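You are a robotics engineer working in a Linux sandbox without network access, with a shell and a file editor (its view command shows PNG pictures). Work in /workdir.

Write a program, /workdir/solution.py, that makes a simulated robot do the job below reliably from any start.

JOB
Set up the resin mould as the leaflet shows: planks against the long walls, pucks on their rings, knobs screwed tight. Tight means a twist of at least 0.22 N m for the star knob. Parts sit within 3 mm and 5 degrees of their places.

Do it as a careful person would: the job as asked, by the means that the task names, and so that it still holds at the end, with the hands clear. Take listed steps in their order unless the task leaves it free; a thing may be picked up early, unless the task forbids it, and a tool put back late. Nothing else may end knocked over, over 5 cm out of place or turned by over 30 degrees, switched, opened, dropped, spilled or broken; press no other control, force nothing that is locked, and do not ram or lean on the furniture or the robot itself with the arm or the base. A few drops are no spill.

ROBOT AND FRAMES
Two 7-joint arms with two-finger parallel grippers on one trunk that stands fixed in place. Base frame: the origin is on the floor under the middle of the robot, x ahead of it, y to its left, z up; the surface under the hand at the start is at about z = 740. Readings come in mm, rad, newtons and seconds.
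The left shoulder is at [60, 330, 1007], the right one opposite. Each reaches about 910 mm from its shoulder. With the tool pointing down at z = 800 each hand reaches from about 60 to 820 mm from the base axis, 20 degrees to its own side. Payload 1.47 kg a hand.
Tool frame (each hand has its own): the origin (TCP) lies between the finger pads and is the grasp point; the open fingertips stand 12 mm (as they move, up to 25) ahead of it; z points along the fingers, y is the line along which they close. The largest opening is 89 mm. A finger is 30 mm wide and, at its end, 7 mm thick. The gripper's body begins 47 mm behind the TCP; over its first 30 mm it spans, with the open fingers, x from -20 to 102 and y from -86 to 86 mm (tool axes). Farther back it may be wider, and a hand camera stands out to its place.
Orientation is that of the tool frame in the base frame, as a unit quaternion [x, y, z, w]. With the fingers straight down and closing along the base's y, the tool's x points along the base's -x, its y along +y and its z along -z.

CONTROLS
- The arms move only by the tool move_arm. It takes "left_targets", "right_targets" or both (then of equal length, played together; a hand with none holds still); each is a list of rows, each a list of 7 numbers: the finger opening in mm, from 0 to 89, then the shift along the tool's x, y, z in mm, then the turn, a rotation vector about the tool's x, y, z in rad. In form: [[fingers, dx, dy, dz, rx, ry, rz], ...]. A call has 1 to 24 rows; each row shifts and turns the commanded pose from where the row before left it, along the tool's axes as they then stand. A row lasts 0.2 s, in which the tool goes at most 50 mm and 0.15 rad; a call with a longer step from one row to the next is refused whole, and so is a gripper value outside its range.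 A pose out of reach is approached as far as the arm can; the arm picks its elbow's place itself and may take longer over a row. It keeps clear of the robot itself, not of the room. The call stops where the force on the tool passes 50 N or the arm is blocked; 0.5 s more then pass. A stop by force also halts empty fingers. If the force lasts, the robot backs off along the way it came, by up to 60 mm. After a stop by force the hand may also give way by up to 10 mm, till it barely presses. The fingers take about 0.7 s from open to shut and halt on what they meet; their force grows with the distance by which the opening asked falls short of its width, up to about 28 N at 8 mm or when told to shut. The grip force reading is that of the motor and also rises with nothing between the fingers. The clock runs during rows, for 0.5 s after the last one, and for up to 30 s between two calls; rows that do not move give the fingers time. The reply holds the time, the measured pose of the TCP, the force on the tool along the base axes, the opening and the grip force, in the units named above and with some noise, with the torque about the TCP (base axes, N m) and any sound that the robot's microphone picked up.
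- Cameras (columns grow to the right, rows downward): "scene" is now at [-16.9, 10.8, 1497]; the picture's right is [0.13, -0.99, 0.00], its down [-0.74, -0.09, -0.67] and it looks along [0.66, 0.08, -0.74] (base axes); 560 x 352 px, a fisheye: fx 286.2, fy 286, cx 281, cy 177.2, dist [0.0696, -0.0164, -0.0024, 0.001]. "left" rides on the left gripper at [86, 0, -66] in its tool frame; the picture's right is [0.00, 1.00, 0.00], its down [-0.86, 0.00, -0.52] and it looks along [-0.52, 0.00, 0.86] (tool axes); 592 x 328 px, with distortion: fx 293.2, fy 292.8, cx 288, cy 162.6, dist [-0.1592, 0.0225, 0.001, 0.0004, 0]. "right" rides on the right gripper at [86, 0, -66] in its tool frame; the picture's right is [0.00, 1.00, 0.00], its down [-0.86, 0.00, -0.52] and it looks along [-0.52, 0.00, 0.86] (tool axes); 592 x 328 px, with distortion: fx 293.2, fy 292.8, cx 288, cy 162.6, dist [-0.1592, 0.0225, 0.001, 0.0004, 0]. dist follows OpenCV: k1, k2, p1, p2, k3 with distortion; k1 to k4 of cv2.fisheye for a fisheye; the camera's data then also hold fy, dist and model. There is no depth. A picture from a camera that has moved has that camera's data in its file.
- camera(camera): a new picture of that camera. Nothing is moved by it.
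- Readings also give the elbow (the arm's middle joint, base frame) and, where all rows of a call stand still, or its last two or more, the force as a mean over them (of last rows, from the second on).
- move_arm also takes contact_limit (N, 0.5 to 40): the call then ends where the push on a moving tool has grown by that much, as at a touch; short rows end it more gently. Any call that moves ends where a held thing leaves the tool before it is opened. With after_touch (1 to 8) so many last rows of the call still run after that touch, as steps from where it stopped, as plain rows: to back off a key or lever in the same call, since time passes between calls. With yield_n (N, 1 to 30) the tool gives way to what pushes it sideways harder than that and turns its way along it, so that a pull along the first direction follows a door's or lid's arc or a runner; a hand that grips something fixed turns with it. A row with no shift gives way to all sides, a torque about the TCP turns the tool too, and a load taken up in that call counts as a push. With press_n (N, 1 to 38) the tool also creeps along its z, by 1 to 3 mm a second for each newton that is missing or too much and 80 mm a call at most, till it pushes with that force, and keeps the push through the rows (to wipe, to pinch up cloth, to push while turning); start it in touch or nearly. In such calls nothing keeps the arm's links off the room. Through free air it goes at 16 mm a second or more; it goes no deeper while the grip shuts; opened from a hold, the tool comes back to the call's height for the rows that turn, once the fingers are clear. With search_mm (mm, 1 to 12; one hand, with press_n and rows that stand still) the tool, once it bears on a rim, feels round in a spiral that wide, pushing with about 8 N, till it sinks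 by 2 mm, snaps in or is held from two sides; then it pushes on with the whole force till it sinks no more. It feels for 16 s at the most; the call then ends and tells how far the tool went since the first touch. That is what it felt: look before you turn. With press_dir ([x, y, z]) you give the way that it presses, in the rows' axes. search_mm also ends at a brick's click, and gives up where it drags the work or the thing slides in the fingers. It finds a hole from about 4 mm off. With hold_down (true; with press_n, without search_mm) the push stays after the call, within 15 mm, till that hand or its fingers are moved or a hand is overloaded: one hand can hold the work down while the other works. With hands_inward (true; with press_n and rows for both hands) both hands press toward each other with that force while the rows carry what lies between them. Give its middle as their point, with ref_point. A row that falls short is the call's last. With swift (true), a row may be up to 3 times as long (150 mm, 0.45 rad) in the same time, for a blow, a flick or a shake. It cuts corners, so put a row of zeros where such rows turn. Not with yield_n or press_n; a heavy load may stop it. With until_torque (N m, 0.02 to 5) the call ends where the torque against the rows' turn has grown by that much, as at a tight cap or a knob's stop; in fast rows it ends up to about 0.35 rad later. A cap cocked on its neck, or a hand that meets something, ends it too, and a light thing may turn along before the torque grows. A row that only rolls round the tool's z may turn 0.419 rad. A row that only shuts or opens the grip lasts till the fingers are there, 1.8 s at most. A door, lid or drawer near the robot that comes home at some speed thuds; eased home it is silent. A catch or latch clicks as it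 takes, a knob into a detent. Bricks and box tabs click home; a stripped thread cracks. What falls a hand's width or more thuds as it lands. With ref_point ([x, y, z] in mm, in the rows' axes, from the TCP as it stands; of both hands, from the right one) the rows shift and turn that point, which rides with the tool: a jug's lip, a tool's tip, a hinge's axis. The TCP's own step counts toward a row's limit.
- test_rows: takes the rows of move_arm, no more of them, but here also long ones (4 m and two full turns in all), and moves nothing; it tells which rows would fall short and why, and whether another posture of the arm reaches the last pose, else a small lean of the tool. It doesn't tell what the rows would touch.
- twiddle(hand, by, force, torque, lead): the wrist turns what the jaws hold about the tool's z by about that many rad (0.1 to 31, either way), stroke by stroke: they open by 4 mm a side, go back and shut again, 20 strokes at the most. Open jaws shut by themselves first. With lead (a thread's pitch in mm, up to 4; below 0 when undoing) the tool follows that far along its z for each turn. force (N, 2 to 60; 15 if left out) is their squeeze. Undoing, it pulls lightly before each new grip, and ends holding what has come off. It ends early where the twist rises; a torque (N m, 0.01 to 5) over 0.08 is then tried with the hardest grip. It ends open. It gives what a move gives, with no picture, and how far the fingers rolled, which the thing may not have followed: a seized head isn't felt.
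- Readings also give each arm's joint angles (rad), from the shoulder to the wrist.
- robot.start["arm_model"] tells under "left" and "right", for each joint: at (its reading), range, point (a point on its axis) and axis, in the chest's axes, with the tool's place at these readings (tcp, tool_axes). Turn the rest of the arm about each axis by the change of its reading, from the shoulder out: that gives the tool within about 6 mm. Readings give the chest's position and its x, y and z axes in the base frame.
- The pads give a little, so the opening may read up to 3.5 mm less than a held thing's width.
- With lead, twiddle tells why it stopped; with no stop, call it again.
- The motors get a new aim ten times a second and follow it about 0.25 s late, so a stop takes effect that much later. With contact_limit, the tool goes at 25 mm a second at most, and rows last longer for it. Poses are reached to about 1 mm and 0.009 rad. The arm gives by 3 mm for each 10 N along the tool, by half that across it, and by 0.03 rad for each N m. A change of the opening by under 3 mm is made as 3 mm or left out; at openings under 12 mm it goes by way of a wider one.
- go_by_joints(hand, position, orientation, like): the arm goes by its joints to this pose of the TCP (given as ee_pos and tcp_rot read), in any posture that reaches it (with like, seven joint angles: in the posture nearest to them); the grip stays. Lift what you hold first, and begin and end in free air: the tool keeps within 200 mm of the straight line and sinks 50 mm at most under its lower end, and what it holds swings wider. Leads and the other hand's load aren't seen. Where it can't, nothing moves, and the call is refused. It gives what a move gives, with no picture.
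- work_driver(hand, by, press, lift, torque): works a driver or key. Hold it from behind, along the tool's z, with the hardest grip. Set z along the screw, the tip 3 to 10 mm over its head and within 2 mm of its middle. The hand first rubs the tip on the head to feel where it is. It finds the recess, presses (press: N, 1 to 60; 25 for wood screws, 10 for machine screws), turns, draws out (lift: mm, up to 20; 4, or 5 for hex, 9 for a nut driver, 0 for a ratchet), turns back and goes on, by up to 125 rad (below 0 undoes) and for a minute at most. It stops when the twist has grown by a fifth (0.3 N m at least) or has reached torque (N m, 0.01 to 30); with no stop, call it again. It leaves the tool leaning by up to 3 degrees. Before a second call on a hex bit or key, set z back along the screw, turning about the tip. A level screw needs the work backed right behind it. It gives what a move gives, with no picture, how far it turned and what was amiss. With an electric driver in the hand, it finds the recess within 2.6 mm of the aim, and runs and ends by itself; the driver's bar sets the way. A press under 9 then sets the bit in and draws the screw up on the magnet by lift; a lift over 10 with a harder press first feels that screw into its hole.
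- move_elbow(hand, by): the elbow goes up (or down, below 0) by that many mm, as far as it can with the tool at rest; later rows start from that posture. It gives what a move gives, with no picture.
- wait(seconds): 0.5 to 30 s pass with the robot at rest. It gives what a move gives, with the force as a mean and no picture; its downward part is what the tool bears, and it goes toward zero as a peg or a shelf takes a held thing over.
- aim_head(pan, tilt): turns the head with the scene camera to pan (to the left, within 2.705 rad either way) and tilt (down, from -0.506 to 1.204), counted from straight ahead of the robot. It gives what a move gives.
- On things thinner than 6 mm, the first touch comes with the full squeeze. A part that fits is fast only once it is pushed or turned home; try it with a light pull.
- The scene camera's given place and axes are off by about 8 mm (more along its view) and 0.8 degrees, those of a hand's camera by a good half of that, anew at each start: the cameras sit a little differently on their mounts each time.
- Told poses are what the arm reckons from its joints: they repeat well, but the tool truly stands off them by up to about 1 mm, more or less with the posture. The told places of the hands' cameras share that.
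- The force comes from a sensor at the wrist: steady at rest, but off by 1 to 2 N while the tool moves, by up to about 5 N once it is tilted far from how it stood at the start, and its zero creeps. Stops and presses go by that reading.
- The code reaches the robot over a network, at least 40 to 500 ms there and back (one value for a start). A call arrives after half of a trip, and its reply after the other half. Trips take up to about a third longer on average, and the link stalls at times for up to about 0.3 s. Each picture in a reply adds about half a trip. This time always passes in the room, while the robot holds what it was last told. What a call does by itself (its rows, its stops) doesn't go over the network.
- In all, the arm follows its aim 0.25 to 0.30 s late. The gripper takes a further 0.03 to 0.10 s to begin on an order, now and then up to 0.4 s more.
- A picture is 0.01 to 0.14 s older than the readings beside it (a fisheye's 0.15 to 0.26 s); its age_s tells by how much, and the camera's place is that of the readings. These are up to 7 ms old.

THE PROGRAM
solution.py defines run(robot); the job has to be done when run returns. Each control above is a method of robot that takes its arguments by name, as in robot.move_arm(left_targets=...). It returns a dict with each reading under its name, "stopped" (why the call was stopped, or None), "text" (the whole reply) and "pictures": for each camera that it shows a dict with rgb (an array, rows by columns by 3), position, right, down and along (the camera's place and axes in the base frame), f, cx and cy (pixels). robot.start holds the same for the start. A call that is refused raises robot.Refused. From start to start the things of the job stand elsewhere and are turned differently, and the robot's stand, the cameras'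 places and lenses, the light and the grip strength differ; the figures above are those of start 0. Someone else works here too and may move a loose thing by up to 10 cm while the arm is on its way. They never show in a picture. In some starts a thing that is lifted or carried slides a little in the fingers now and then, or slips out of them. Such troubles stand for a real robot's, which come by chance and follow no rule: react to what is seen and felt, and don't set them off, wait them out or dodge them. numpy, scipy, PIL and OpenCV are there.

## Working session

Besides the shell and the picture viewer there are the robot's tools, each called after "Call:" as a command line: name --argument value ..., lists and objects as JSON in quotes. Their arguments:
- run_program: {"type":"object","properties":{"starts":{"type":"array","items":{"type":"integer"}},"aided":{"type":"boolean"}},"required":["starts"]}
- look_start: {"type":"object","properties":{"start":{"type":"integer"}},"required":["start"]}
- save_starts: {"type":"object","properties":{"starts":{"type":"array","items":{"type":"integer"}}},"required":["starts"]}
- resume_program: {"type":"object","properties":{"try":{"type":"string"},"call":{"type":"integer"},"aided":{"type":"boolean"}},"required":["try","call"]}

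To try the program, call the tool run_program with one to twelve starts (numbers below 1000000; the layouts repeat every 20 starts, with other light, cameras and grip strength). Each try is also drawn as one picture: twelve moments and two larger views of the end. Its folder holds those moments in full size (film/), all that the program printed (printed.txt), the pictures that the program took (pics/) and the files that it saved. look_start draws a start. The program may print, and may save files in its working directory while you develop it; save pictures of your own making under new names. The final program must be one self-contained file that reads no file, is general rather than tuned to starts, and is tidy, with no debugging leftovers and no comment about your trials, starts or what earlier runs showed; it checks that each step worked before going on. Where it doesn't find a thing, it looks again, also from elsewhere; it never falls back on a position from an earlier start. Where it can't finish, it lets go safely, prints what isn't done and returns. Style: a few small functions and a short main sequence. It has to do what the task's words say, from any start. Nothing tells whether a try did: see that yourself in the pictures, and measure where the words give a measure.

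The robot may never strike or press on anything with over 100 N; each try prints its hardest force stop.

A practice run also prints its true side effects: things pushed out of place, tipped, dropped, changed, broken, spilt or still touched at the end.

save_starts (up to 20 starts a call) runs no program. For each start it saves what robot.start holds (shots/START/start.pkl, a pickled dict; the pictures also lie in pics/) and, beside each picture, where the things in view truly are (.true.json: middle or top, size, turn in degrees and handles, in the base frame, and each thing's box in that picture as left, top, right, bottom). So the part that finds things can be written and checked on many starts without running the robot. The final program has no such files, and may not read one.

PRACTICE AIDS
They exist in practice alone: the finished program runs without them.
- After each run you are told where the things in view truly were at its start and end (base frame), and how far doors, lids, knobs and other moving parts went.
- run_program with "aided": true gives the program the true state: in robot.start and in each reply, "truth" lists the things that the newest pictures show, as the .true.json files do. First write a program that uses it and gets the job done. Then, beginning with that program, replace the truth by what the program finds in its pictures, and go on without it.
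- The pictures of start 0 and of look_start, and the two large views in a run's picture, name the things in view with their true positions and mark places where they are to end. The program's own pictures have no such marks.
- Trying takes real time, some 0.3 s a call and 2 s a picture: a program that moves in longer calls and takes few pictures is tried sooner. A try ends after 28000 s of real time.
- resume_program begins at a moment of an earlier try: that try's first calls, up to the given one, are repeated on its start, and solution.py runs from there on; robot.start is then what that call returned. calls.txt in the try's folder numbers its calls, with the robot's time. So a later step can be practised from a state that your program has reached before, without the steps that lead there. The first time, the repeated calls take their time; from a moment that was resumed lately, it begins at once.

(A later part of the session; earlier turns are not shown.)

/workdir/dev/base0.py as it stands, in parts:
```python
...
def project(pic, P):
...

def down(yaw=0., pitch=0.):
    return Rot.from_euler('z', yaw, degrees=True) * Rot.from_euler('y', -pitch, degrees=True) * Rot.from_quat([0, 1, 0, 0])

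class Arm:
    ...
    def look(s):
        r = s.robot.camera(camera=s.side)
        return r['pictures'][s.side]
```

Call:
run_program --starts '[0]' --aided true

```text
start 0: the program ran to its end; ended at 39 s after 25 calls; force stops 0; side effects: none; picture: runs/003_start0/film.png
truly, at the start (base frame, mm): long mould wall middle [492.0, 212.0, 761.0], turned -6.0 degrees; short mould wall middle [484.0, -341.0, 761.0], turned -5.0 degrees; clamp bar middle [459.0, -202.0, 747.0], turned -6.0 degrees; long mould wall middle [458.0, 262.0, 761.0], turned 6.0 degrees; short mould wall middle [418.0, -451.0, 761.0], turned -101.0 degrees; clamp bar middle [452.0, -270.0, 747.0], turned -2.0 degrees; pale oak plank middle [606.0, 335.0, 750.0], turned 0.0 degrees; dark oak plank middle [440.0, 456.0, 750.0], turned -174.0 degrees; bow tie middle [563.0, -433.0, 748.0], turned 77.0 degrees; pressure puck middle [303.0, 200.0, 748.0], turned -90.0 degrees; pressure puck middle [295.0, 117.0, 748.0], turned 100.0 degrees; pressure puck middle [303.0, 64.0, 748.0], turned -99.0 degrees; pressure puck middle [296.0, 2.0, 748.0], turned -95.0 degrees; star knob middle [295.0, -64.0, 750.0], turned -96.0 degrees; star knob middle [276.0, -124.0, 750.0], turned -176.0 degrees; star knob middle [261.0, -195.0, 750.0], turned -56.0 degrees
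truly, at the end (base frame, mm): long mould wall middle [492.0, 212.0, 761.0], turned -6.0 degrees; short mould wall middle [484.0, -341.0, 761.0], turned -5.0 degrees; clamp bar middle [459.0, -202.0, 747.0], turned -6.0 degrees; long mould wall middle [458.0, 262.0, 761.0], turned 6.0 degrees; short mould wall middle [418.0, -451.0, 761.0], turned -101.0 degrees; clamp bar middle [452.0, -270.0, 747.0], turned -2.0 degrees; pale oak plank middle [606.0, 335.0, 750.0], turned 0.0 degrees; dark oak plank middle [440.0, 456.0, 750.0], turned -174.0 degrees; pressure puck middle [303.0, 200.0, 748.0], turned -90.0 degrees; pressure puck middle [295.0, 117.0, 748.0], turned 100.0 degrees; pressure puck middle [303.0, 64.0, 748.0], turned -99.0 degrees; pressure puck middle [296.0, 2.0, 748.0], turned -95.0 degrees; star knob middle [295.0, -64.0, 750.0], turned -96.0 degrees; star knob middle [276.0, -124.0, 750.0], turned -176.0 degrees; star knob middle [261.0, -195.0, 750.0], turned -56.0 degrees; star knob middle [278.0, -282.0, 750.0], turned -46.0 degrees
, [0.0, 0.0, 1.0]]
head pan, tilt: [0.126, 0.84]
dict_keys([])
time_s: 6.2
left_ee_pos: [488.8, 414.3, 1015.8]
left_tcp_rot: [0.0, 1.0, 0.0, -0.001]
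left_ft_force: [-0.1, 0.2, -0.1]
left_torque: [-0.04, -0.01, -0.01]
left_opening: 88.7
left_gripper_force: 0.0
left_joint angles: [-1.066, -0.201, 0.806, 2.046, 0.152, 1.241, 2.82]
left_elbow: [82.0, 292.1, 1300.9]
right_ee_pos: [682.3, -198.0, 1005.5]
right_tcp_rot: [0.0, 0.949, -0.001, 0.317]
right_ft_force: [-0.8, -0.4, -0.1]
right_torque: [0.03, -0.1, 0.06]
right_opening: 88.7
right_gripper_force: 0.1
right_joint angles: [0.243, 0.176, -0.023, 1.976, -0.354, 0.38, -2.632]
right_elbow: [160.0, -305.9, 1286.0]
right joints allow a turn about the tool's z of: [6.283, -0.524]
chest position: [-0.0, 0.0, 1007.0]
chest axes: [[1.0, 0.0, 0.0], [0.0, 1.0, 0.0], [0.0, 0.0, 1.0]]
head pan, tilt: [0.126, 0.84]
dict_keys([])
time_s: 9.7
left_ee_pos: [488.9, 414.2, 1015.8]
left_tcp_rot: [0.0, 1.0, 0.0, -0.001]
left_ft_force: [0.0, 0.2, 0.1]
left_torque: [-0.03, 0.0, 0.0]
left_opening: 88.7
left_gripper_force: 0.0
left_joint angles: [-1.066, -0.201, 0.806, 2.046, 0.152, 1.241, 2.82]
left_elbow: [82.0, 292.1, 1300.9]
right_ee_pos: [642.8, 8.4, 909.0]
right_tcp_rot: [0.0, 0.949, -0.001, 0.317]
right_ft_force: [-0.9, -0.4, 0.1]
right_torque: [0.03, -0.1, 0.04]
right_opening: 88.7
right_gripper_force: 0.1
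right_joint angles: [0.696, 0.464, -0.143, 1.798, -0.714, 0.428, -1.967]
right_elbow: [201.0, -222.0, 1246.1]
right joints allow a turn about the tool's z of: [6.109, -1.222]
chest position: [-0.0, 0.0, 1007.0]
chest axes: [[1.0, 0.0, 0.0], [0.0, 1.0, 0.0], [0.0, 0.0, 1.0]]
head pan, tilt: [0.126, 0.84]
dict_keys([])
time_s: 13.0
left_ee_pos: [488.9, 414.3, 1015.8]
left_tcp_rot: [0.0, 1.0, 0.0, -0.001]
left_ft_force: [0.2, 0.3, 0.0]
left_torque: [-0.05, 0.02, -0.01]
left_opening: 88.7
left_gripper_force: 0.0
left_joint angles: [-1.066, -0.201, 0.806, 2.046, 0.152, 1.241, 2.82]
left_elbow: [82.0, 292.1, 1300.9]
right_ee_pos: [641.5, -197.9, 907.8]
right_tcp_rot: [-0.001, 0.949, -0.001, 0.317]
right_ft_force: [-0.7, -0.1, 0.2]
right_torque: [-0.01, -0.08, 0.01]
right_opening: 88.7
right_gripper_force: 0.0
right_joint angles: [0.344, 0.227, -0.168, 2.194, -0.707, 0.12, -2.272]
right_elbow: [172.0, -299.0, 1281.2]
right joints allow a turn about the tool's z of: [6.283, -0.873]
chest position: [-0.0, 0.0, 1007.0]
chest axes: [[1.0, 0.0, -0.0001], [0.0, 1.0, 0.0], [0.0001, 0.0, 1.0]]
head pan, tilt: [0.126, 0.84]
dict_keys([])
```

```bash
cd /workdir; ls -R runs/003_start0 | head -70; cat runs/003_start0/calls.txt | cut -c1-200 | head; python3 -c "
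import pickle,cv2,numpy as np
P=pickle.load(open('runs/003_start0/pics.pkl','rb'))
ims=[cv2.resize(p['rgb'][::-1,::-1,::-1],None,fx=1.6,fy=1.6,interpolation=cv2.INTER_CUBIC) for p in P]
cv2.imwrite('tmp/a.png',np.vstack([np.hstack(ims[0:2]),np.hstack(ims[2:4])]))
cv2.imwrite('tmp/b.png',np.vstack([np.hstack(ims[4:6]),np.hstack(ims[6:8])]))
cv2.imwrite('tmp/c.png',np.vstack([np.hstack(ims[8:10]),np.hstack(ims[10:12])]))
"
```

```text
runs/003_start0:
calls.txt
film
film.png
pics
pics.pkl
printed.txt
solution.py

runs/003_start0/film:
00_0s.png
01_6s.png
02_6s.png
03_13s.png
04_19s.png
05_19s.png
06_25s.png
07_25s.png
08_30s.png
09_35s.png
10_35s.png
11_39s.png

runs/003_start0/pics:
000_left.json
000_left.png
000_right.json
000_right.png
000_scene.json
000_scene.png
002_right.json
002_right.png
005_right.json
005_right.png
007_right.json
007_right.png
010_right.json
010_right.png
014_right.json
014_right.png
016_right.json
016_right.png
019_right.json
019_right.png
021_right.json
021_right.png
024_right.json
024_right.png
026_left.json
026_left.png
029_left.json
029_left.png
031_left.json
031_left.png
1 2.9 s move_arm
2 3.3 s camera
3 6.2 s move_arm
4 6.6 s camera
5 9.7 s move_arm
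6 10.1 s camera
7 13.0 s move_arm
8 13.4 s camera
9 16.6 s move_arm
10 19.4 s move_arm
```

View /workdir/tmp/a.png

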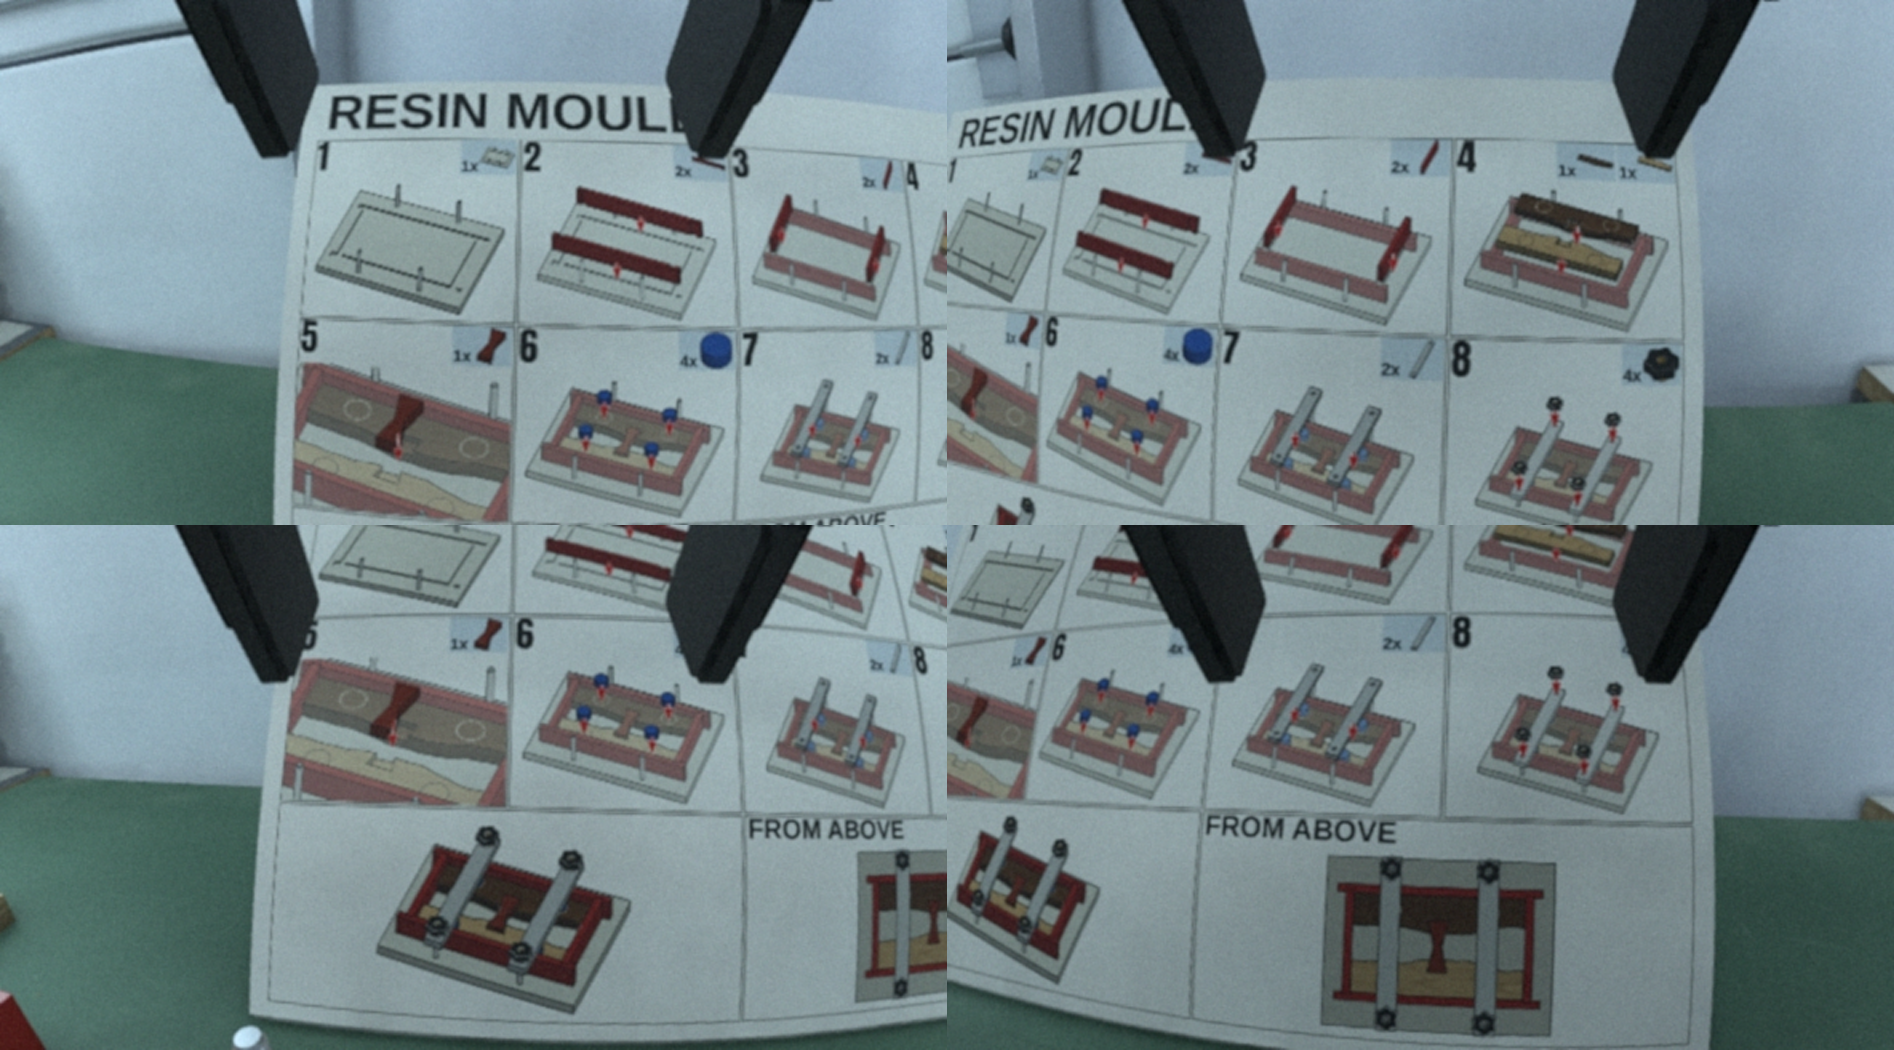

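View /workdir/tmp/b.png

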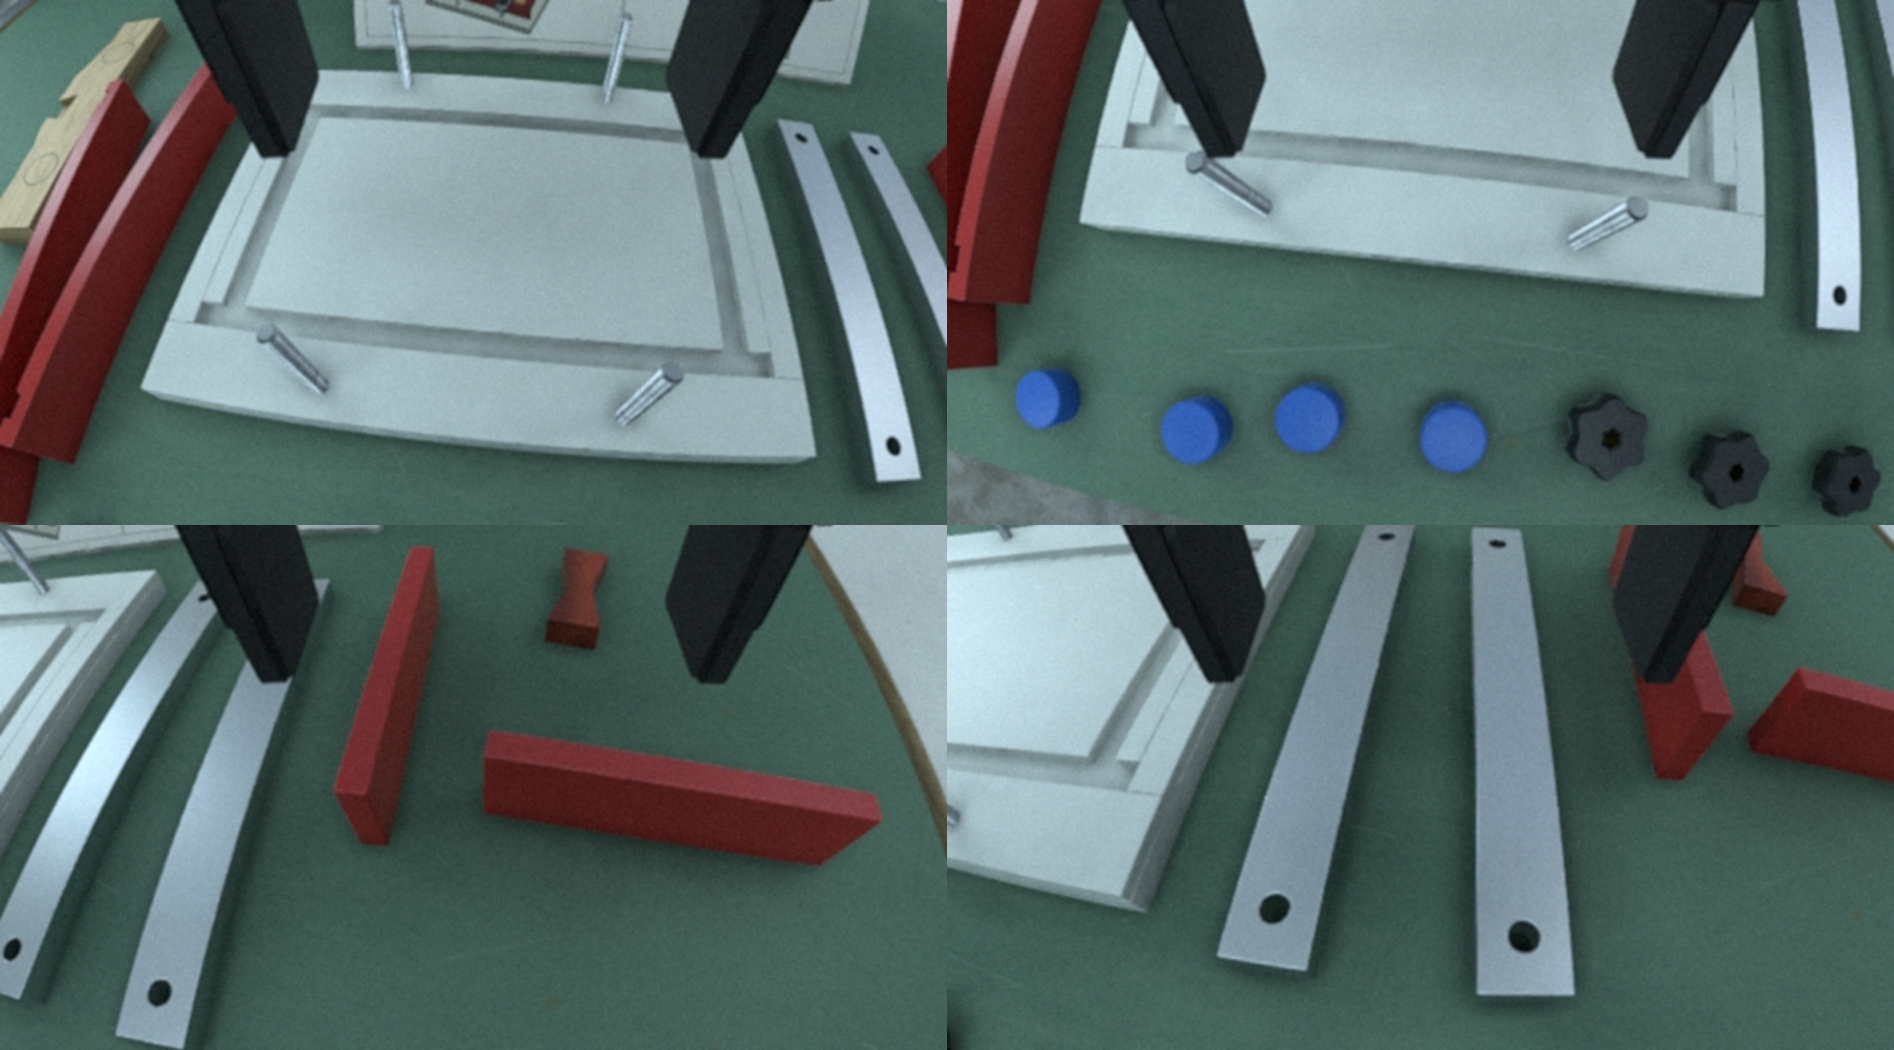

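View /workdir/tmp/c.png

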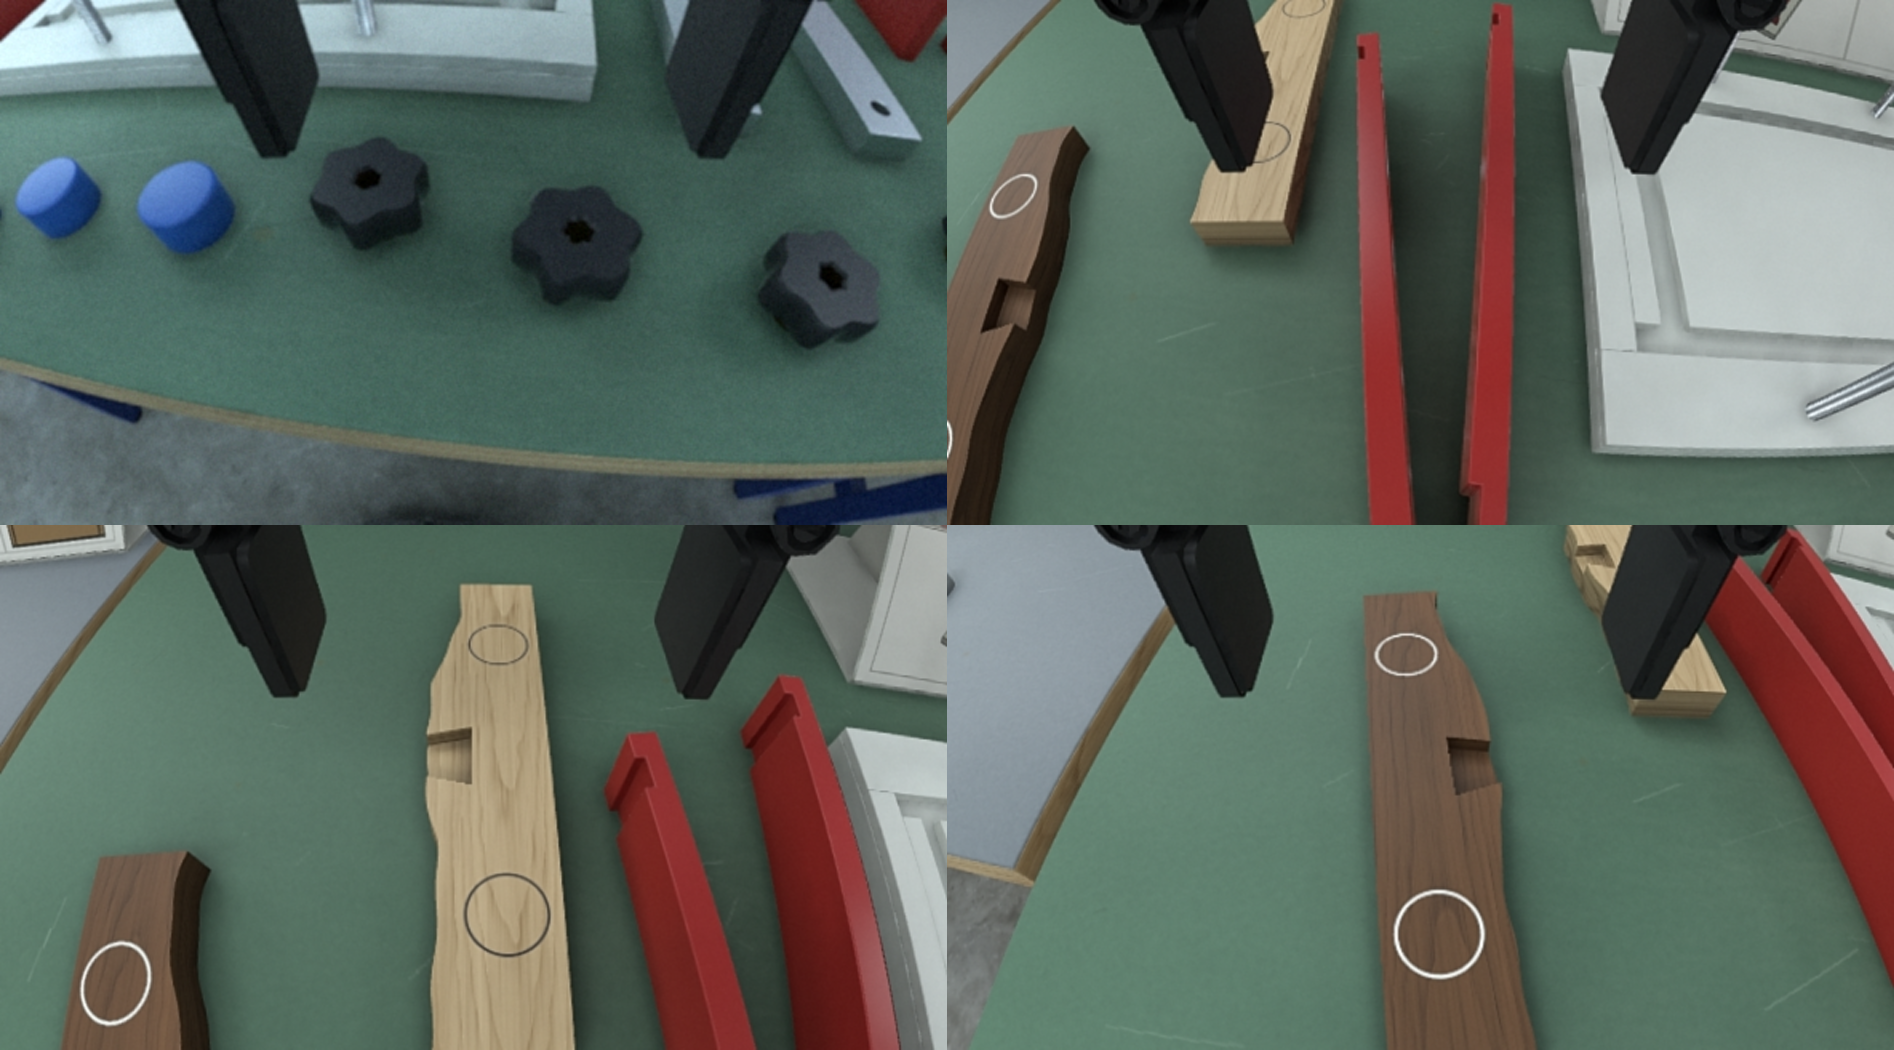

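View /workdir/runs/003_start0/film.png

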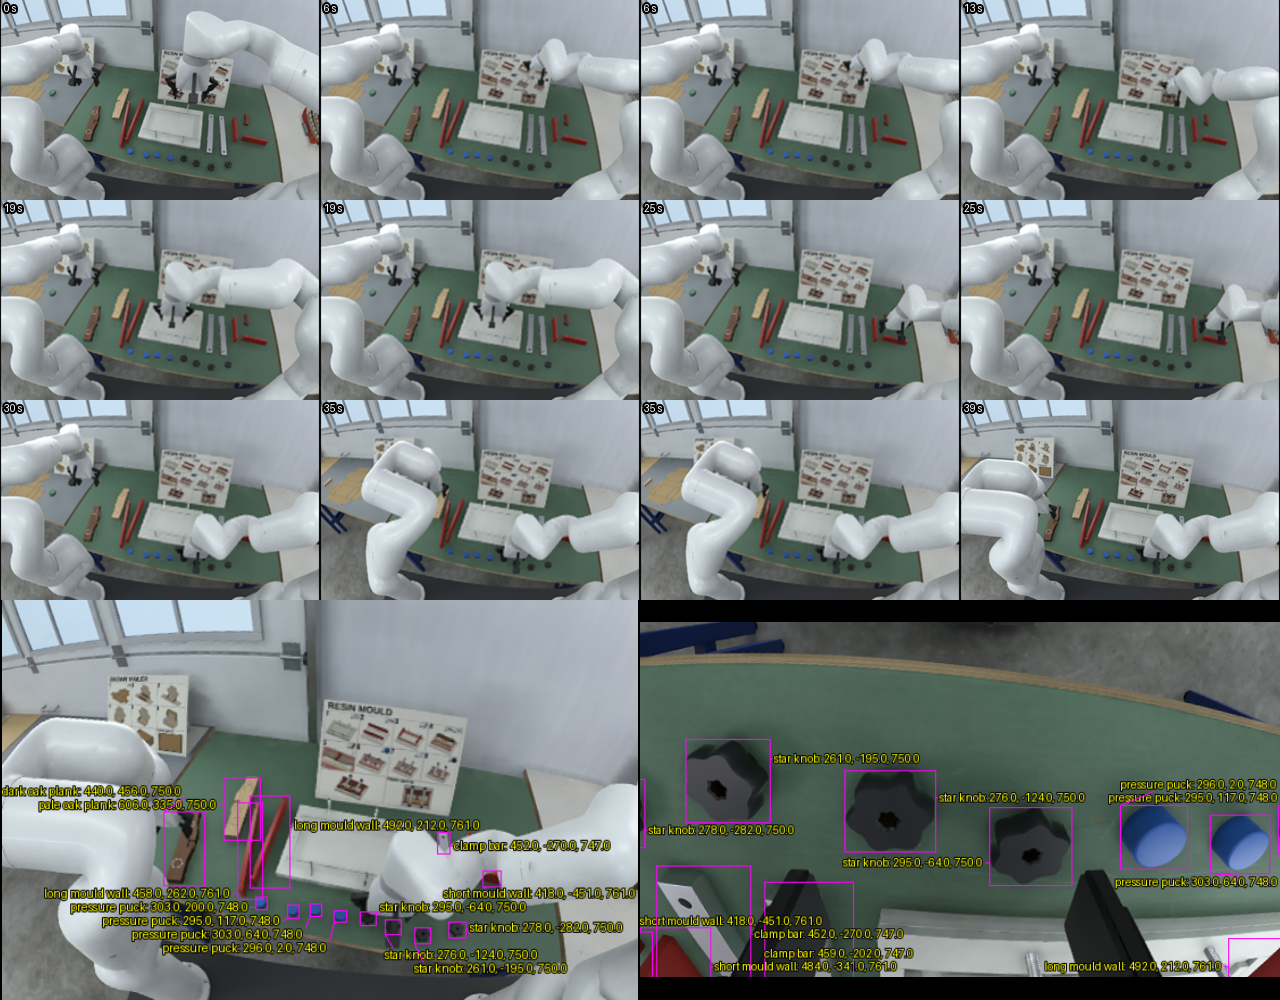

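```bash
cd /workdir; python3 - <<'E'
import sys; sys.path.insert(0,'/workdir/dev')
from base0 import *
import json
sizes={}
def ortho(p,z,x0,x1,y0,y1,res):
    X,Y=np.meshgrid(np.arange(x1,x0,-res),np.arange(y1,y0,-res),indexing='ij')
    uv=project(p,np.stack([X,Y,np.full_like(X,z)],-1)).astype(np.float32)
    return cv2.remap(p['rgb'],uv[...,0],uv[...,1],cv2.INTER_CUBIC)
ims=[]
for s in range(20):
    d=pickle.load(open(f'/workdir/shots/{s}/start.pkl','rb'))
    th={}
    for c in ['scene','left','right']:
        for t in json.load(open(f'/workdir/shots/{s}/pics/000_{c}.true.json'))['things']:
            th[(t['name'],tuple(t['centre']))]=t
            sizes.setdefault(t['name'],set()).add((tuple(t['size']),t['tilt'],t['centre'][2]))
    far=sorted([(round(min(np.hypot(t['centre'][0]-60,t['centre'][1]-sg*330) for sg in(1,-1))),t['name'][:10],t['centre'][:2],t['yaw']) for t in th.values()])[-3:]
    print(s,far,'| LW',[t['yaw'] for t in th.values() if t['name'].startswith('long')],'pale',[t['yaw'] for t in th.values() if t['name'].startswith('pale')],'dark',[t['yaw'] for t in th.values() if t['name'].startswith('dark')])
    im=ortho(d['pictures']['scene'],758,200.,950.,-650.,650.,3.)[...,::-1].copy()
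    for sg in(1,-1): cv2.circle(im,(int((650-sg*330)/3),int((950-60)/3)),int(722/3),(0,255,255),1)
    cv2.putText(im,str(s),(3,15),0,.5,(0,0,255),2)
    ims.append(im)
print(sizes)
cv2.imwrite('tmp/a.png',np.vstack([np.hstack(ims[k:k+4]) for k in range(0,20,4)]))
E
```

```text
0 [(448, 'long mould', [492.0, 212.0], -6.0), (513, 'bow tie', [563.0, -433.0], 77.0), (546, 'pale oak p', [606.0, 335.0], 0.0)] | LW [-6.0, 6.0] pale [0.0] dark [-174.0]
1 [(606, 'long mould', [642.0, 162.0], -6.0), (648, 'short moul', [700.0, -432.0], -82.0), (673, 'long mould', [726.0, 231.0], -2.0)] | LW [-6.0, -2.0] pale [0.0] dark [-33.0]
2 [(676, 'clamp bar', [715.0, -161.0], 1.0), (680, 'pale oak p', [736.0, 408.0], -6.0), (739, 'dark oak p', [770.0, 534.0], -10.0)] | LW [-6.0, -4.0] pale [-6.0] dark [-10.0]
3 [(616, 'clamp bar', [672.0, -259.0], 3.0), (649, 'dark oak p', [697.0, 453.0], -177.0), (713, 'pale oak p', [773.0, 355.0], 1.0)] | LW [-6.0, 2.0] pale [1.0] dark [-177.0]
4 [(556, 'dark oak p', [610.0, 410.0], -16.0), (558, 'long mould', [592.0, 162.0], -6.0), (591, 'long mould', [637.0, 201.0], 1.0)] | LW [-6.0, 1.0] pale [-4.0] dark [-16.0]
5 [(531, 'long mould', [545.0, 115.0], 2.0), (544, 'short moul', [585.0, -474.0], -8.0), (563, 'short moul', [577.0, -554.0], 145.0)] | LW [2.0, -1.0] pale [-5.0] dark [-14.0]
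6 [(466, 'long mould', [485.0, 139.0], 2.0), (531, 'long mould', [523.0, 71.0], -1.0), (549, 'bow tie', [526.0, -621.0], 110.0)] | LW [-1.0, 2.0] pale [2.0] dark [-13.0]
7 [(508, 'long mould', [492.0, 62.0], -6.0), (508, 'long mould', [523.0, 122.0], -4.0), (515, 'dark oak p', [575.0, 325.0], -168.0)] | LW [-6.0, -4.0] pale [-1.0] dark [-168.0]
8 [(558, 'long mould', [592.0, 162.0], -6.0), (582, 'pale oak p', [640.0, 286.0], -2.0), (586, 'short moul', [644.0, -381.0], 3.0)] | LW [-6.0, -6.0] pale [-2.0] dark [160.0]
9 [(594, 'pale oak p', [654.0, 329.0], -6.0), (603, 'long mould', [660.0, 267.0], -3.0), (734, 'short moul', [792.0, -383.0], -85.0)] | LW [-6.0, -3.0] pale [-6.0] dark [-21.0]
10 [(528, 'pale oak p', [586.0, 282.0], 5.0), (531, 'short moul', [584.0, -417.0], -15.0), (579, 'dark oak p', [637.0, 376.0], -2.0)] | LW [-6.0, 0.0] pale [5.0] dark [-2.0]
11 [(606, 'long mould', [642.0, 162.0], -6.0), (646, 'dark oak p', [699.0, 426.0], 174.0), (646, 'short moul', [693.0, -458.0], 63.0)] | LW [-6.0, -7.0] pale [3.0] dark [174.0]
12 [(508, 'long mould', [492.0, 62.0], -6.0), (577, 'bow tie', [577.0, -586.0], -30.0), (586, 'long mould', [602.0, 107.0], 0.0)] | LW [-6.0, 0.0] pale [175.0] dark [-36.0]
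13 [(562, 'clamp bar', [622.0, -318.0], 180.0), (590, 'short moul', [643.0, -421.0], 22.0), (657, 'long mould', [694.0, 158.0], 2.0)] | LW [2.0, 3.0] pale [-6.0] dark [177.0]
14 [(548, 'pale oak p', [607.0, 356.0], 0.0), (561, 'dark oak p', [600.0, 482.0], 12.0), (660, 'bow tie', [717.0, -395.0], 70.0)] | LW [-6.0, -11.0] pale [0.0] dark [12.0]
15 [(634, 'long mould', [691.0, 269.0], -3.0), (643, 'long mould', [692.0, 212.0], -6.0), (652, 'clamp bar', [709.0, -264.0], -6.0)] | LW [-6.0, -3.0] pale [5.0] dark [-34.0]
16 [(621, 'long mould', [642.0, 112.0], -6.0), (622, 'short moul', [649.0, -530.0], 154.0), (637, 'dark oak p', [695.0, 377.0], 161.0)] | LW [-6.0, -5.0] pale [-1.0] dark [161.0]
17 [(549, 'long mould', [579.0, 151.0], 0.0), (557, 'short moul', [600.0, -465.0], 16.0), (581, 'long mould', [596.0, 105.0], 3.0)] | LW [3.0, 0.0] pale [-6.0] dark [-19.0]
18 [(456, 'clamp bar', [499.0, -205.0], -3.0), (490, 'short moul', [534.0, -453.0], -69.0), (510, 'dark oak p', [554.0, 458.0], -15.0)] | LW [-6.0, 0.0] pale [-3.0] dark [-15.0]
19 [(579, 'short moul', [614.0, -497.0], -6.0), (580, 'long mould', [597.0, 112.0], -6.0), (596, 'long mould', [592.0, 62.0], -6.0)] | LW [-6.0, -6.0] pale [-6.0] dark [-10.0]
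{'long mould wall': {((288.0, 12.0, 42.0), 0, 761.0)}, 'short mould wall': {((147.0, 12.0, 42.0), 0, 761.0)}, 'clamp bar': {((244.0, 28.0, 14.0), 0, 747.0)}, 'pale oak plank': {((238.0, 52.0, 20.0), 0, 750.0)}, 'dark oak plank': {((238.0, 52.0, 20.0), 0, 750.0)}, 'bow tie': {((28.0, 72.0, 16.0), 0, 748.0)}, 'pressure puck': {((28.0, 28.0, 17.0), 0, 748.0)}, 'star knob': {((37.0, 32.0, 21.0), 0, 750.0)}}
```

View /workdir/tmp/a.png

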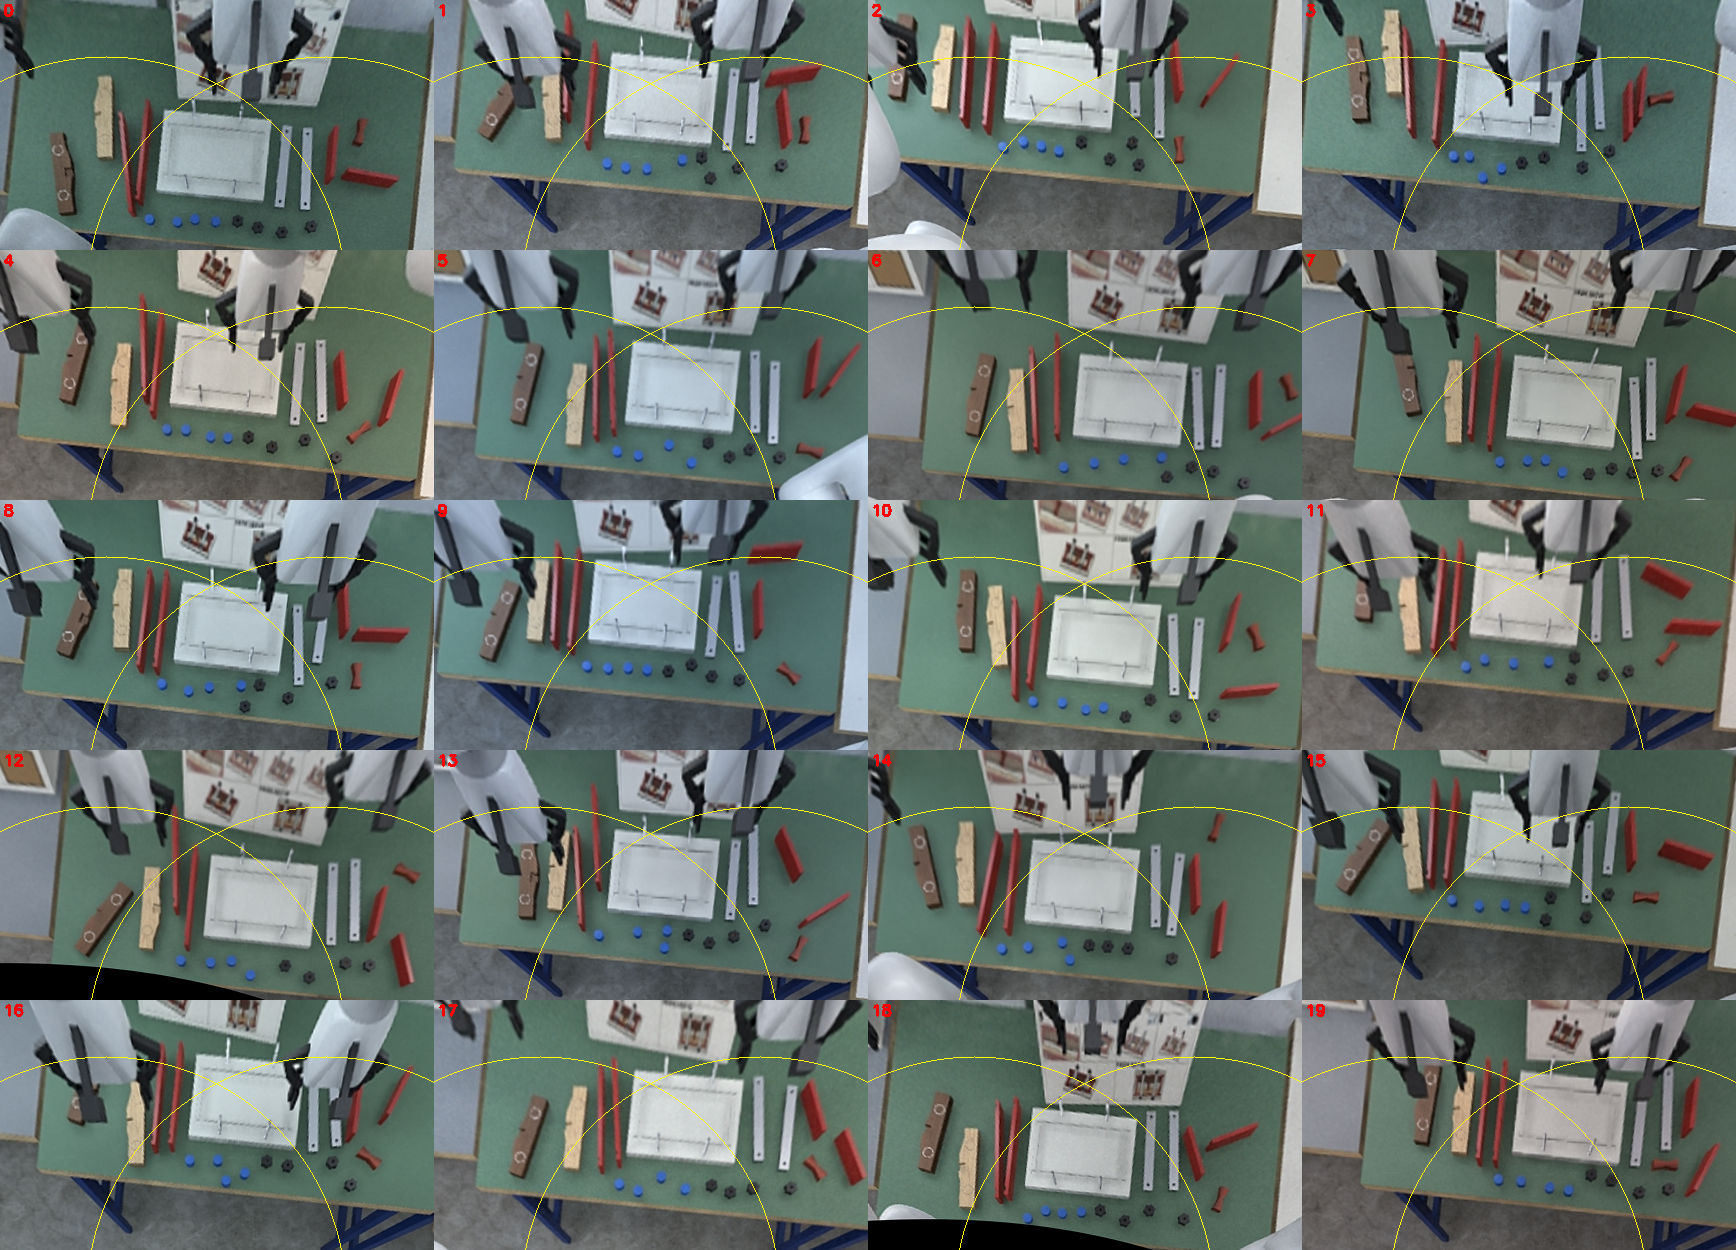

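```bash
cd /workdir/dev; python3 - <<'E'
s=open('base0.py').read()
s=s[:s.index('def down(')]
s+='''
def wrap(a): return (a + 180.) % 360. - 180.
FLIP = Rot.from_quat([1, 0, 0, 0])
def pose(heading=0., tilt=0., lean=0.):
    """tilt>0: fingers point toward the camera's side (camera rises)."""
    return Rot.from_euler('ZYX', [heading, -tilt, lean], degrees=True) * FLIP
def angles(rot):
    h, t, l = (rot * FLIP.inv()).as_euler('ZYX', degrees=True)
    return np.array([h, -t, l])

class Arm:
    def __init__(s, robot, side):
        s.robot, s.side = robot, side
        s.sg = 1 if side == 'left' else -1
        s.sh = np.array([60., 330. * s.sg, 1007.])
        s.take(robot.start); s.grip = min(89., s.r[side + '_opening'])
    def take(s, r):
        s.r = r
        s.pos = np.array(r[s.side + '_ee_pos'], float); s.rot = Rot.from_quat(r[s.side + '_tcp_rot'])
        s.q = np.array(r[s.side + '_joint angles']); s.F = np.array(r[s.side + '_ft_force']); s.T = np.array(r[s.side + '_torque'])
        s.w = r[s.side + '_opening']
        return r
    def bearing(s, p): return np.degrees(np.arctan2(p[1] - s.sh[1], p[0] - s.sh[0]))
    def rows(s, pos, rot, step=45., turn=7.5):
        pos = np.array(pos, float)
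        a0, a1 = angles(s.rot), angles(rot)
        q7 = np.degrees(s.q[6]) * s.sg
        psi0 = q7 + wrap(a0[0] - s.bearing(s.pos) - q7)
        psi1 = wrap(a1[0] - s.bearing(pos))
        da = a1 - a0; da[0] = psi1 - psi0 + s.bearing(pos) - s.bearing(s.pos)
        d = pos - s.pos
        n = max(1, int(np.ceil(max(np.linalg.norm(d) / step, np.linalg.norm(da) / turn))))
        out, prev = [], s.rot
        for i in range(1, n + 1):
            nxt = pose(*(a0 + da * i / n))
            out.append([s.grip, *prev.inv().apply(d / n), *(prev.inv() * nxt).as_rotvec()]); prev = nxt
        return out
    def send(s, rows, **k):
        for i in range(0, len(rows), 24):
            r = s.take(s.robot.move_arm(**{s.side + '_targets': [[float(v) for v in row] for row in rows[i:i + 24]]}, **k))
            if r['stopped']: print('stopped', r['stopped']); break
        return r
    def go(s, pos, rot=None, step=45., **k):
        rot = s.rot if rot is None else rot
        r = s.send(s.rows(pos, rot, step), **k)
        print(s.side, 'go', np.round(pos, 1), np.round(angles(rot), 1), 'err', np.round(s.pos - pos, 1), np.round(wrap(angles(s.rot) - angles(rot)), 2), 'q', s.q, 'F', s.F, 't', r['time_s'])
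        return r
    def fingers(s, w):
        s.grip = w
        return s.send([[w, 0, 0, 0, 0, 0, 0]])
    def look(s):
        r = s.take(s.robot.camera(camera=s.side))
        p = dict(r['pictures'][s.side]); p['tcp'] = s.pos; p['rot'] = s.rot.as_matrix(); p['side'] = s.side; p['w'] = s.w; p['q'] = s.q
        return p
    def view(s, target, dist, heading, tilt=31.):
        rot = pose(heading, tilt)
        cam = np.array(target, float) - dist * rot.apply([-.5175, 0, .8557])
        s.go(cam - rot.apply([86, 0, -66]), rot)
        return s.look()
'''
open('base0.py','w').write(s)
E
cd ..; cat dev/base0.py > solution.py; cat >> solution.py <<'E'

def run(robot):
    import time
    L, R = Arm(robot, 'left'), Arm(robot, 'right')
    pics = []
    L.go([400, 420, 1000], pose(0))
    B = np.array([485., 8, 758])
    for h, t, d in ((150, 31, 260), (90, 31, 260), (90, 0, 260), (20, 31, 260), (-60, 31, 260), (-90, 10, 260)):
        pics.append(R.view(B, d, h, t))
    for h, dx, dy in ((-90, -80, 90), (-90, -80, -90), (90, 50, -100), (90, 50, 70), (150, -80, -80), (150, -80, 80)):
        pics.append(R.view(B + [dx, dy, 0], 185, h))
    pics.append(R.view([455, -236, 754], 200, 90))
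    pics.append(R.view([360, -230, 754], 135, 90))
    pics.append(R.view([484, -341, 782], 150, 90))
    pics.append(R.view([563, -433, 756], 140, 80))
    pics.append(R.view([563, -433, 756], 150, -10, 10))
    pics.append(R.view([276, -124, 760], 130, 0))
    pics.append(R.view([276, -124, 750], 140, 0, -15))
    R.go([420, -60, 900], pose(0))
    r = R.fingers(0); print(r['text'])
    for p in ([485, 8], [392, 20], [410, -130], [340, 10]):
        R.go([*p, 860]); R.go([*p, 795])
        r = R.go([*p, 755], step=3, contact_limit=3); print(r['text'])
        r = R.take(robot.wait(seconds=0.5)); print(R.pos, R.F)
        R.go([*p, 860])
    R.fingers(89)
    R.go([400, -420, 1000], pose(0))
    for h, t, d in ((-150, 31, 260), (-90, 31, 260), (-90, 0, 260), (-20, 31, 260), (60, 31, 260), (90, 10, 260)):
        pics.append(L.view(B, d, h, t))
    for c, z, h in (([606, 335], 760, 90), ([440, 456], 760, 96), ([475, 237], 782, 90)):
        pics.append(L.view([*c, z], 190, h))
        pics.append(L.view([*c, z], 190, h, 0))
        pics.append(L.view([*c, z], 190, h - 180, 0))
        pics.append(L.view([*c, z], 140, h - 90))
    pics.append(L.view([370, 237, 782], 140, 0))
    pics.append(L.view([600, 237, 782], 140, 90))
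    pickle.dump(pics, open('pics.pkl', 'wb'))
E
```

```text
(no output)
```

Call:
run_program --starts '[0]'

```text
start 0: the program crashed; ended at 10 s after 4 calls; force stops 0; side effects: none; picture: runs/004_start0/film.png
truly, at the start (base frame, mm): long mould wall middle [492.0, 212.0, 761.0], turned -6.0 degrees; short mould wall middle [484.0, -341.0, 761.0], turned -5.0 degrees; clamp bar middle [459.0, -202.0, 747.0], turned -6.0 degrees; long mould wall middle [458.0, 262.0, 761.0], turned 6.0 degrees; short mould wall middle [418.0, -451.0, 761.0], turned -101.0 degrees; clamp bar middle [452.0, -270.0, 747.0], turned -2.0 degrees; pale oak plank middle [606.0, 335.0, 750.0], turned 0.0 degrees; dark oak plank middle [440.0, 456.0, 750.0], turned -174.0 degrees; bow tie middle [563.0, -433.0, 748.0], turned 77.0 degrees; pressure puck middle [303.0, 200.0, 748.0], turned -90.0 degrees; pressure puck middle [295.0, 117.0, 748.0], turned 100.0 degrees; pressure puck middle [303.0, 64.0, 748.0], turned -99.0 degrees; pressure puck middle [296.0, 2.0, 748.0], turned -95.0 degrees; star knob middle [295.0, -64.0, 750.0], turned -96.0 degrees; star knob middle [276.0, -124.0, 750.0], turned -176.0 degrees; star knob middle [261.0, -195.0, 750.0], turned -56.0 degrees
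truly, at the end (base frame, mm): long mould wall middle [492.0, 212.0, 761.0], turned -6.0 degrees; short mould wall middle [484.0, -341.0, 761.0], turned -5.0 degrees; clamp bar middle [459.0, -202.0, 747.0], turned -6.0 degrees; long mould wall middle [458.0, 262.0, 761.0], turned 6.0 degrees; short mould wall middle [418.0, -451.0, 761.0], turned -101.0 degrees; clamp bar middle [452.0, -270.0, 747.0], turned -2.0 degrees; pale oak plank middle [606.0, 335.0, 750.0], turned 0.0 degrees; dark oak plank middle [440.0, 456.0, 750.0], turned -174.0 degrees; bow tie middle [563.0, -433.0, 748.0], turned 77.0 degrees; pressure puck middle [303.0, 200.0, 748.0], turned -90.0 degrees; pressure puck middle [295.0, 117.0, 748.0], turned 100.0 degrees; pressure puck middle [303.0, 64.0, 748.0], turned -99.0 degrees; pressure puck middle [296.0, 2.0, 748.0], turned -95.0 degrees; star knob middle [295.0, -64.0, 750.0], turned -96.0 degrees; star knob middle [276.0, -124.0, 750.0], turned -176.0 degrees; star knob middle [261.0, -195.0, 750.0], turned -56.0 degrees
left go [ 400  420 1000] [ 0. -0.  0.] err [0.1 0.3 0.9] [-0.11  0.11  0.  ] q [-0.527 -0.436  0.23   2.353  0.103  1.215 -0.356] F [0.  0.  0.2] t 6.7
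right go [518.8 -11.5 917.1] [150.  31.   0.] err [0.3 1.4 1.4] [-0.19  0.02 -0.05] q [ 0.426  0.592  0.     1.388  0.435  1.504 -2.293] F [ 0.  -0.5  0.5] t 9.7
Traceback (most recent call last):
  File "solution.py", line 102, in run
    pics.append(R.view(B, d, h, t))
                ~~~~~~^^^^^^^^^^^^
  File "solution.py", line 93, in view
    return s.look()
           ~~~~~~^^
  File "solution.py", line 86, in look
    r = s.take(s.robot.camera(camera=s.side))
  File "solution.py", line 53, in take
    s.pos = np.array(r[s.side + '_ee_pos'], float); s.rot = Rot.from_quat(r[s.side + '_tcp_rot'])
                     ~^^^^^^^^^^^^^^^^^^^^
KeyError: 'right_ee_pos'
```

```bash
cd /workdir; d=$(ls -d runs/* | tail -1); echo $d; grep -v -E '^(left_|chest|head|right_(elbow|tcp|joint))' $d/printed.txt | cut -c1-210 | awk 'NR<16 || (NR>19 && NR<62) || NR>88'
```

```text
runs/004_start0
left go [ 400  420 1000] [ 0. -0.  0.] err [0.1 0.3 0.9] [-0.11  0.11  0.  ] q [-0.527 -0.436  0.23   2.353  0.103  1.215 -0.356] F [0.  0.  0.2] t 6.7
right go [518.8 -11.5 917.1] [150.  31.   0.] err [0.3 1.4 1.4] [-0.19  0.02 -0.05] q [ 0.426  0.592  0.     1.388  0.435  1.504 -2.293] F [ 0.  -0.5  0.5] t 9.7
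Traceback (most recent call last):
  File "solution.py", line 102, in run
    pics.append(R.view(B, d, h, t))
                ~~~~~~^^^^^^^^^^^^
  File "solution.py", line 93, in view
    return s.look()
           ~~~~~~^^
  File "solution.py", line 86, in look
    r = s.take(s.robot.camera(camera=s.side))
```

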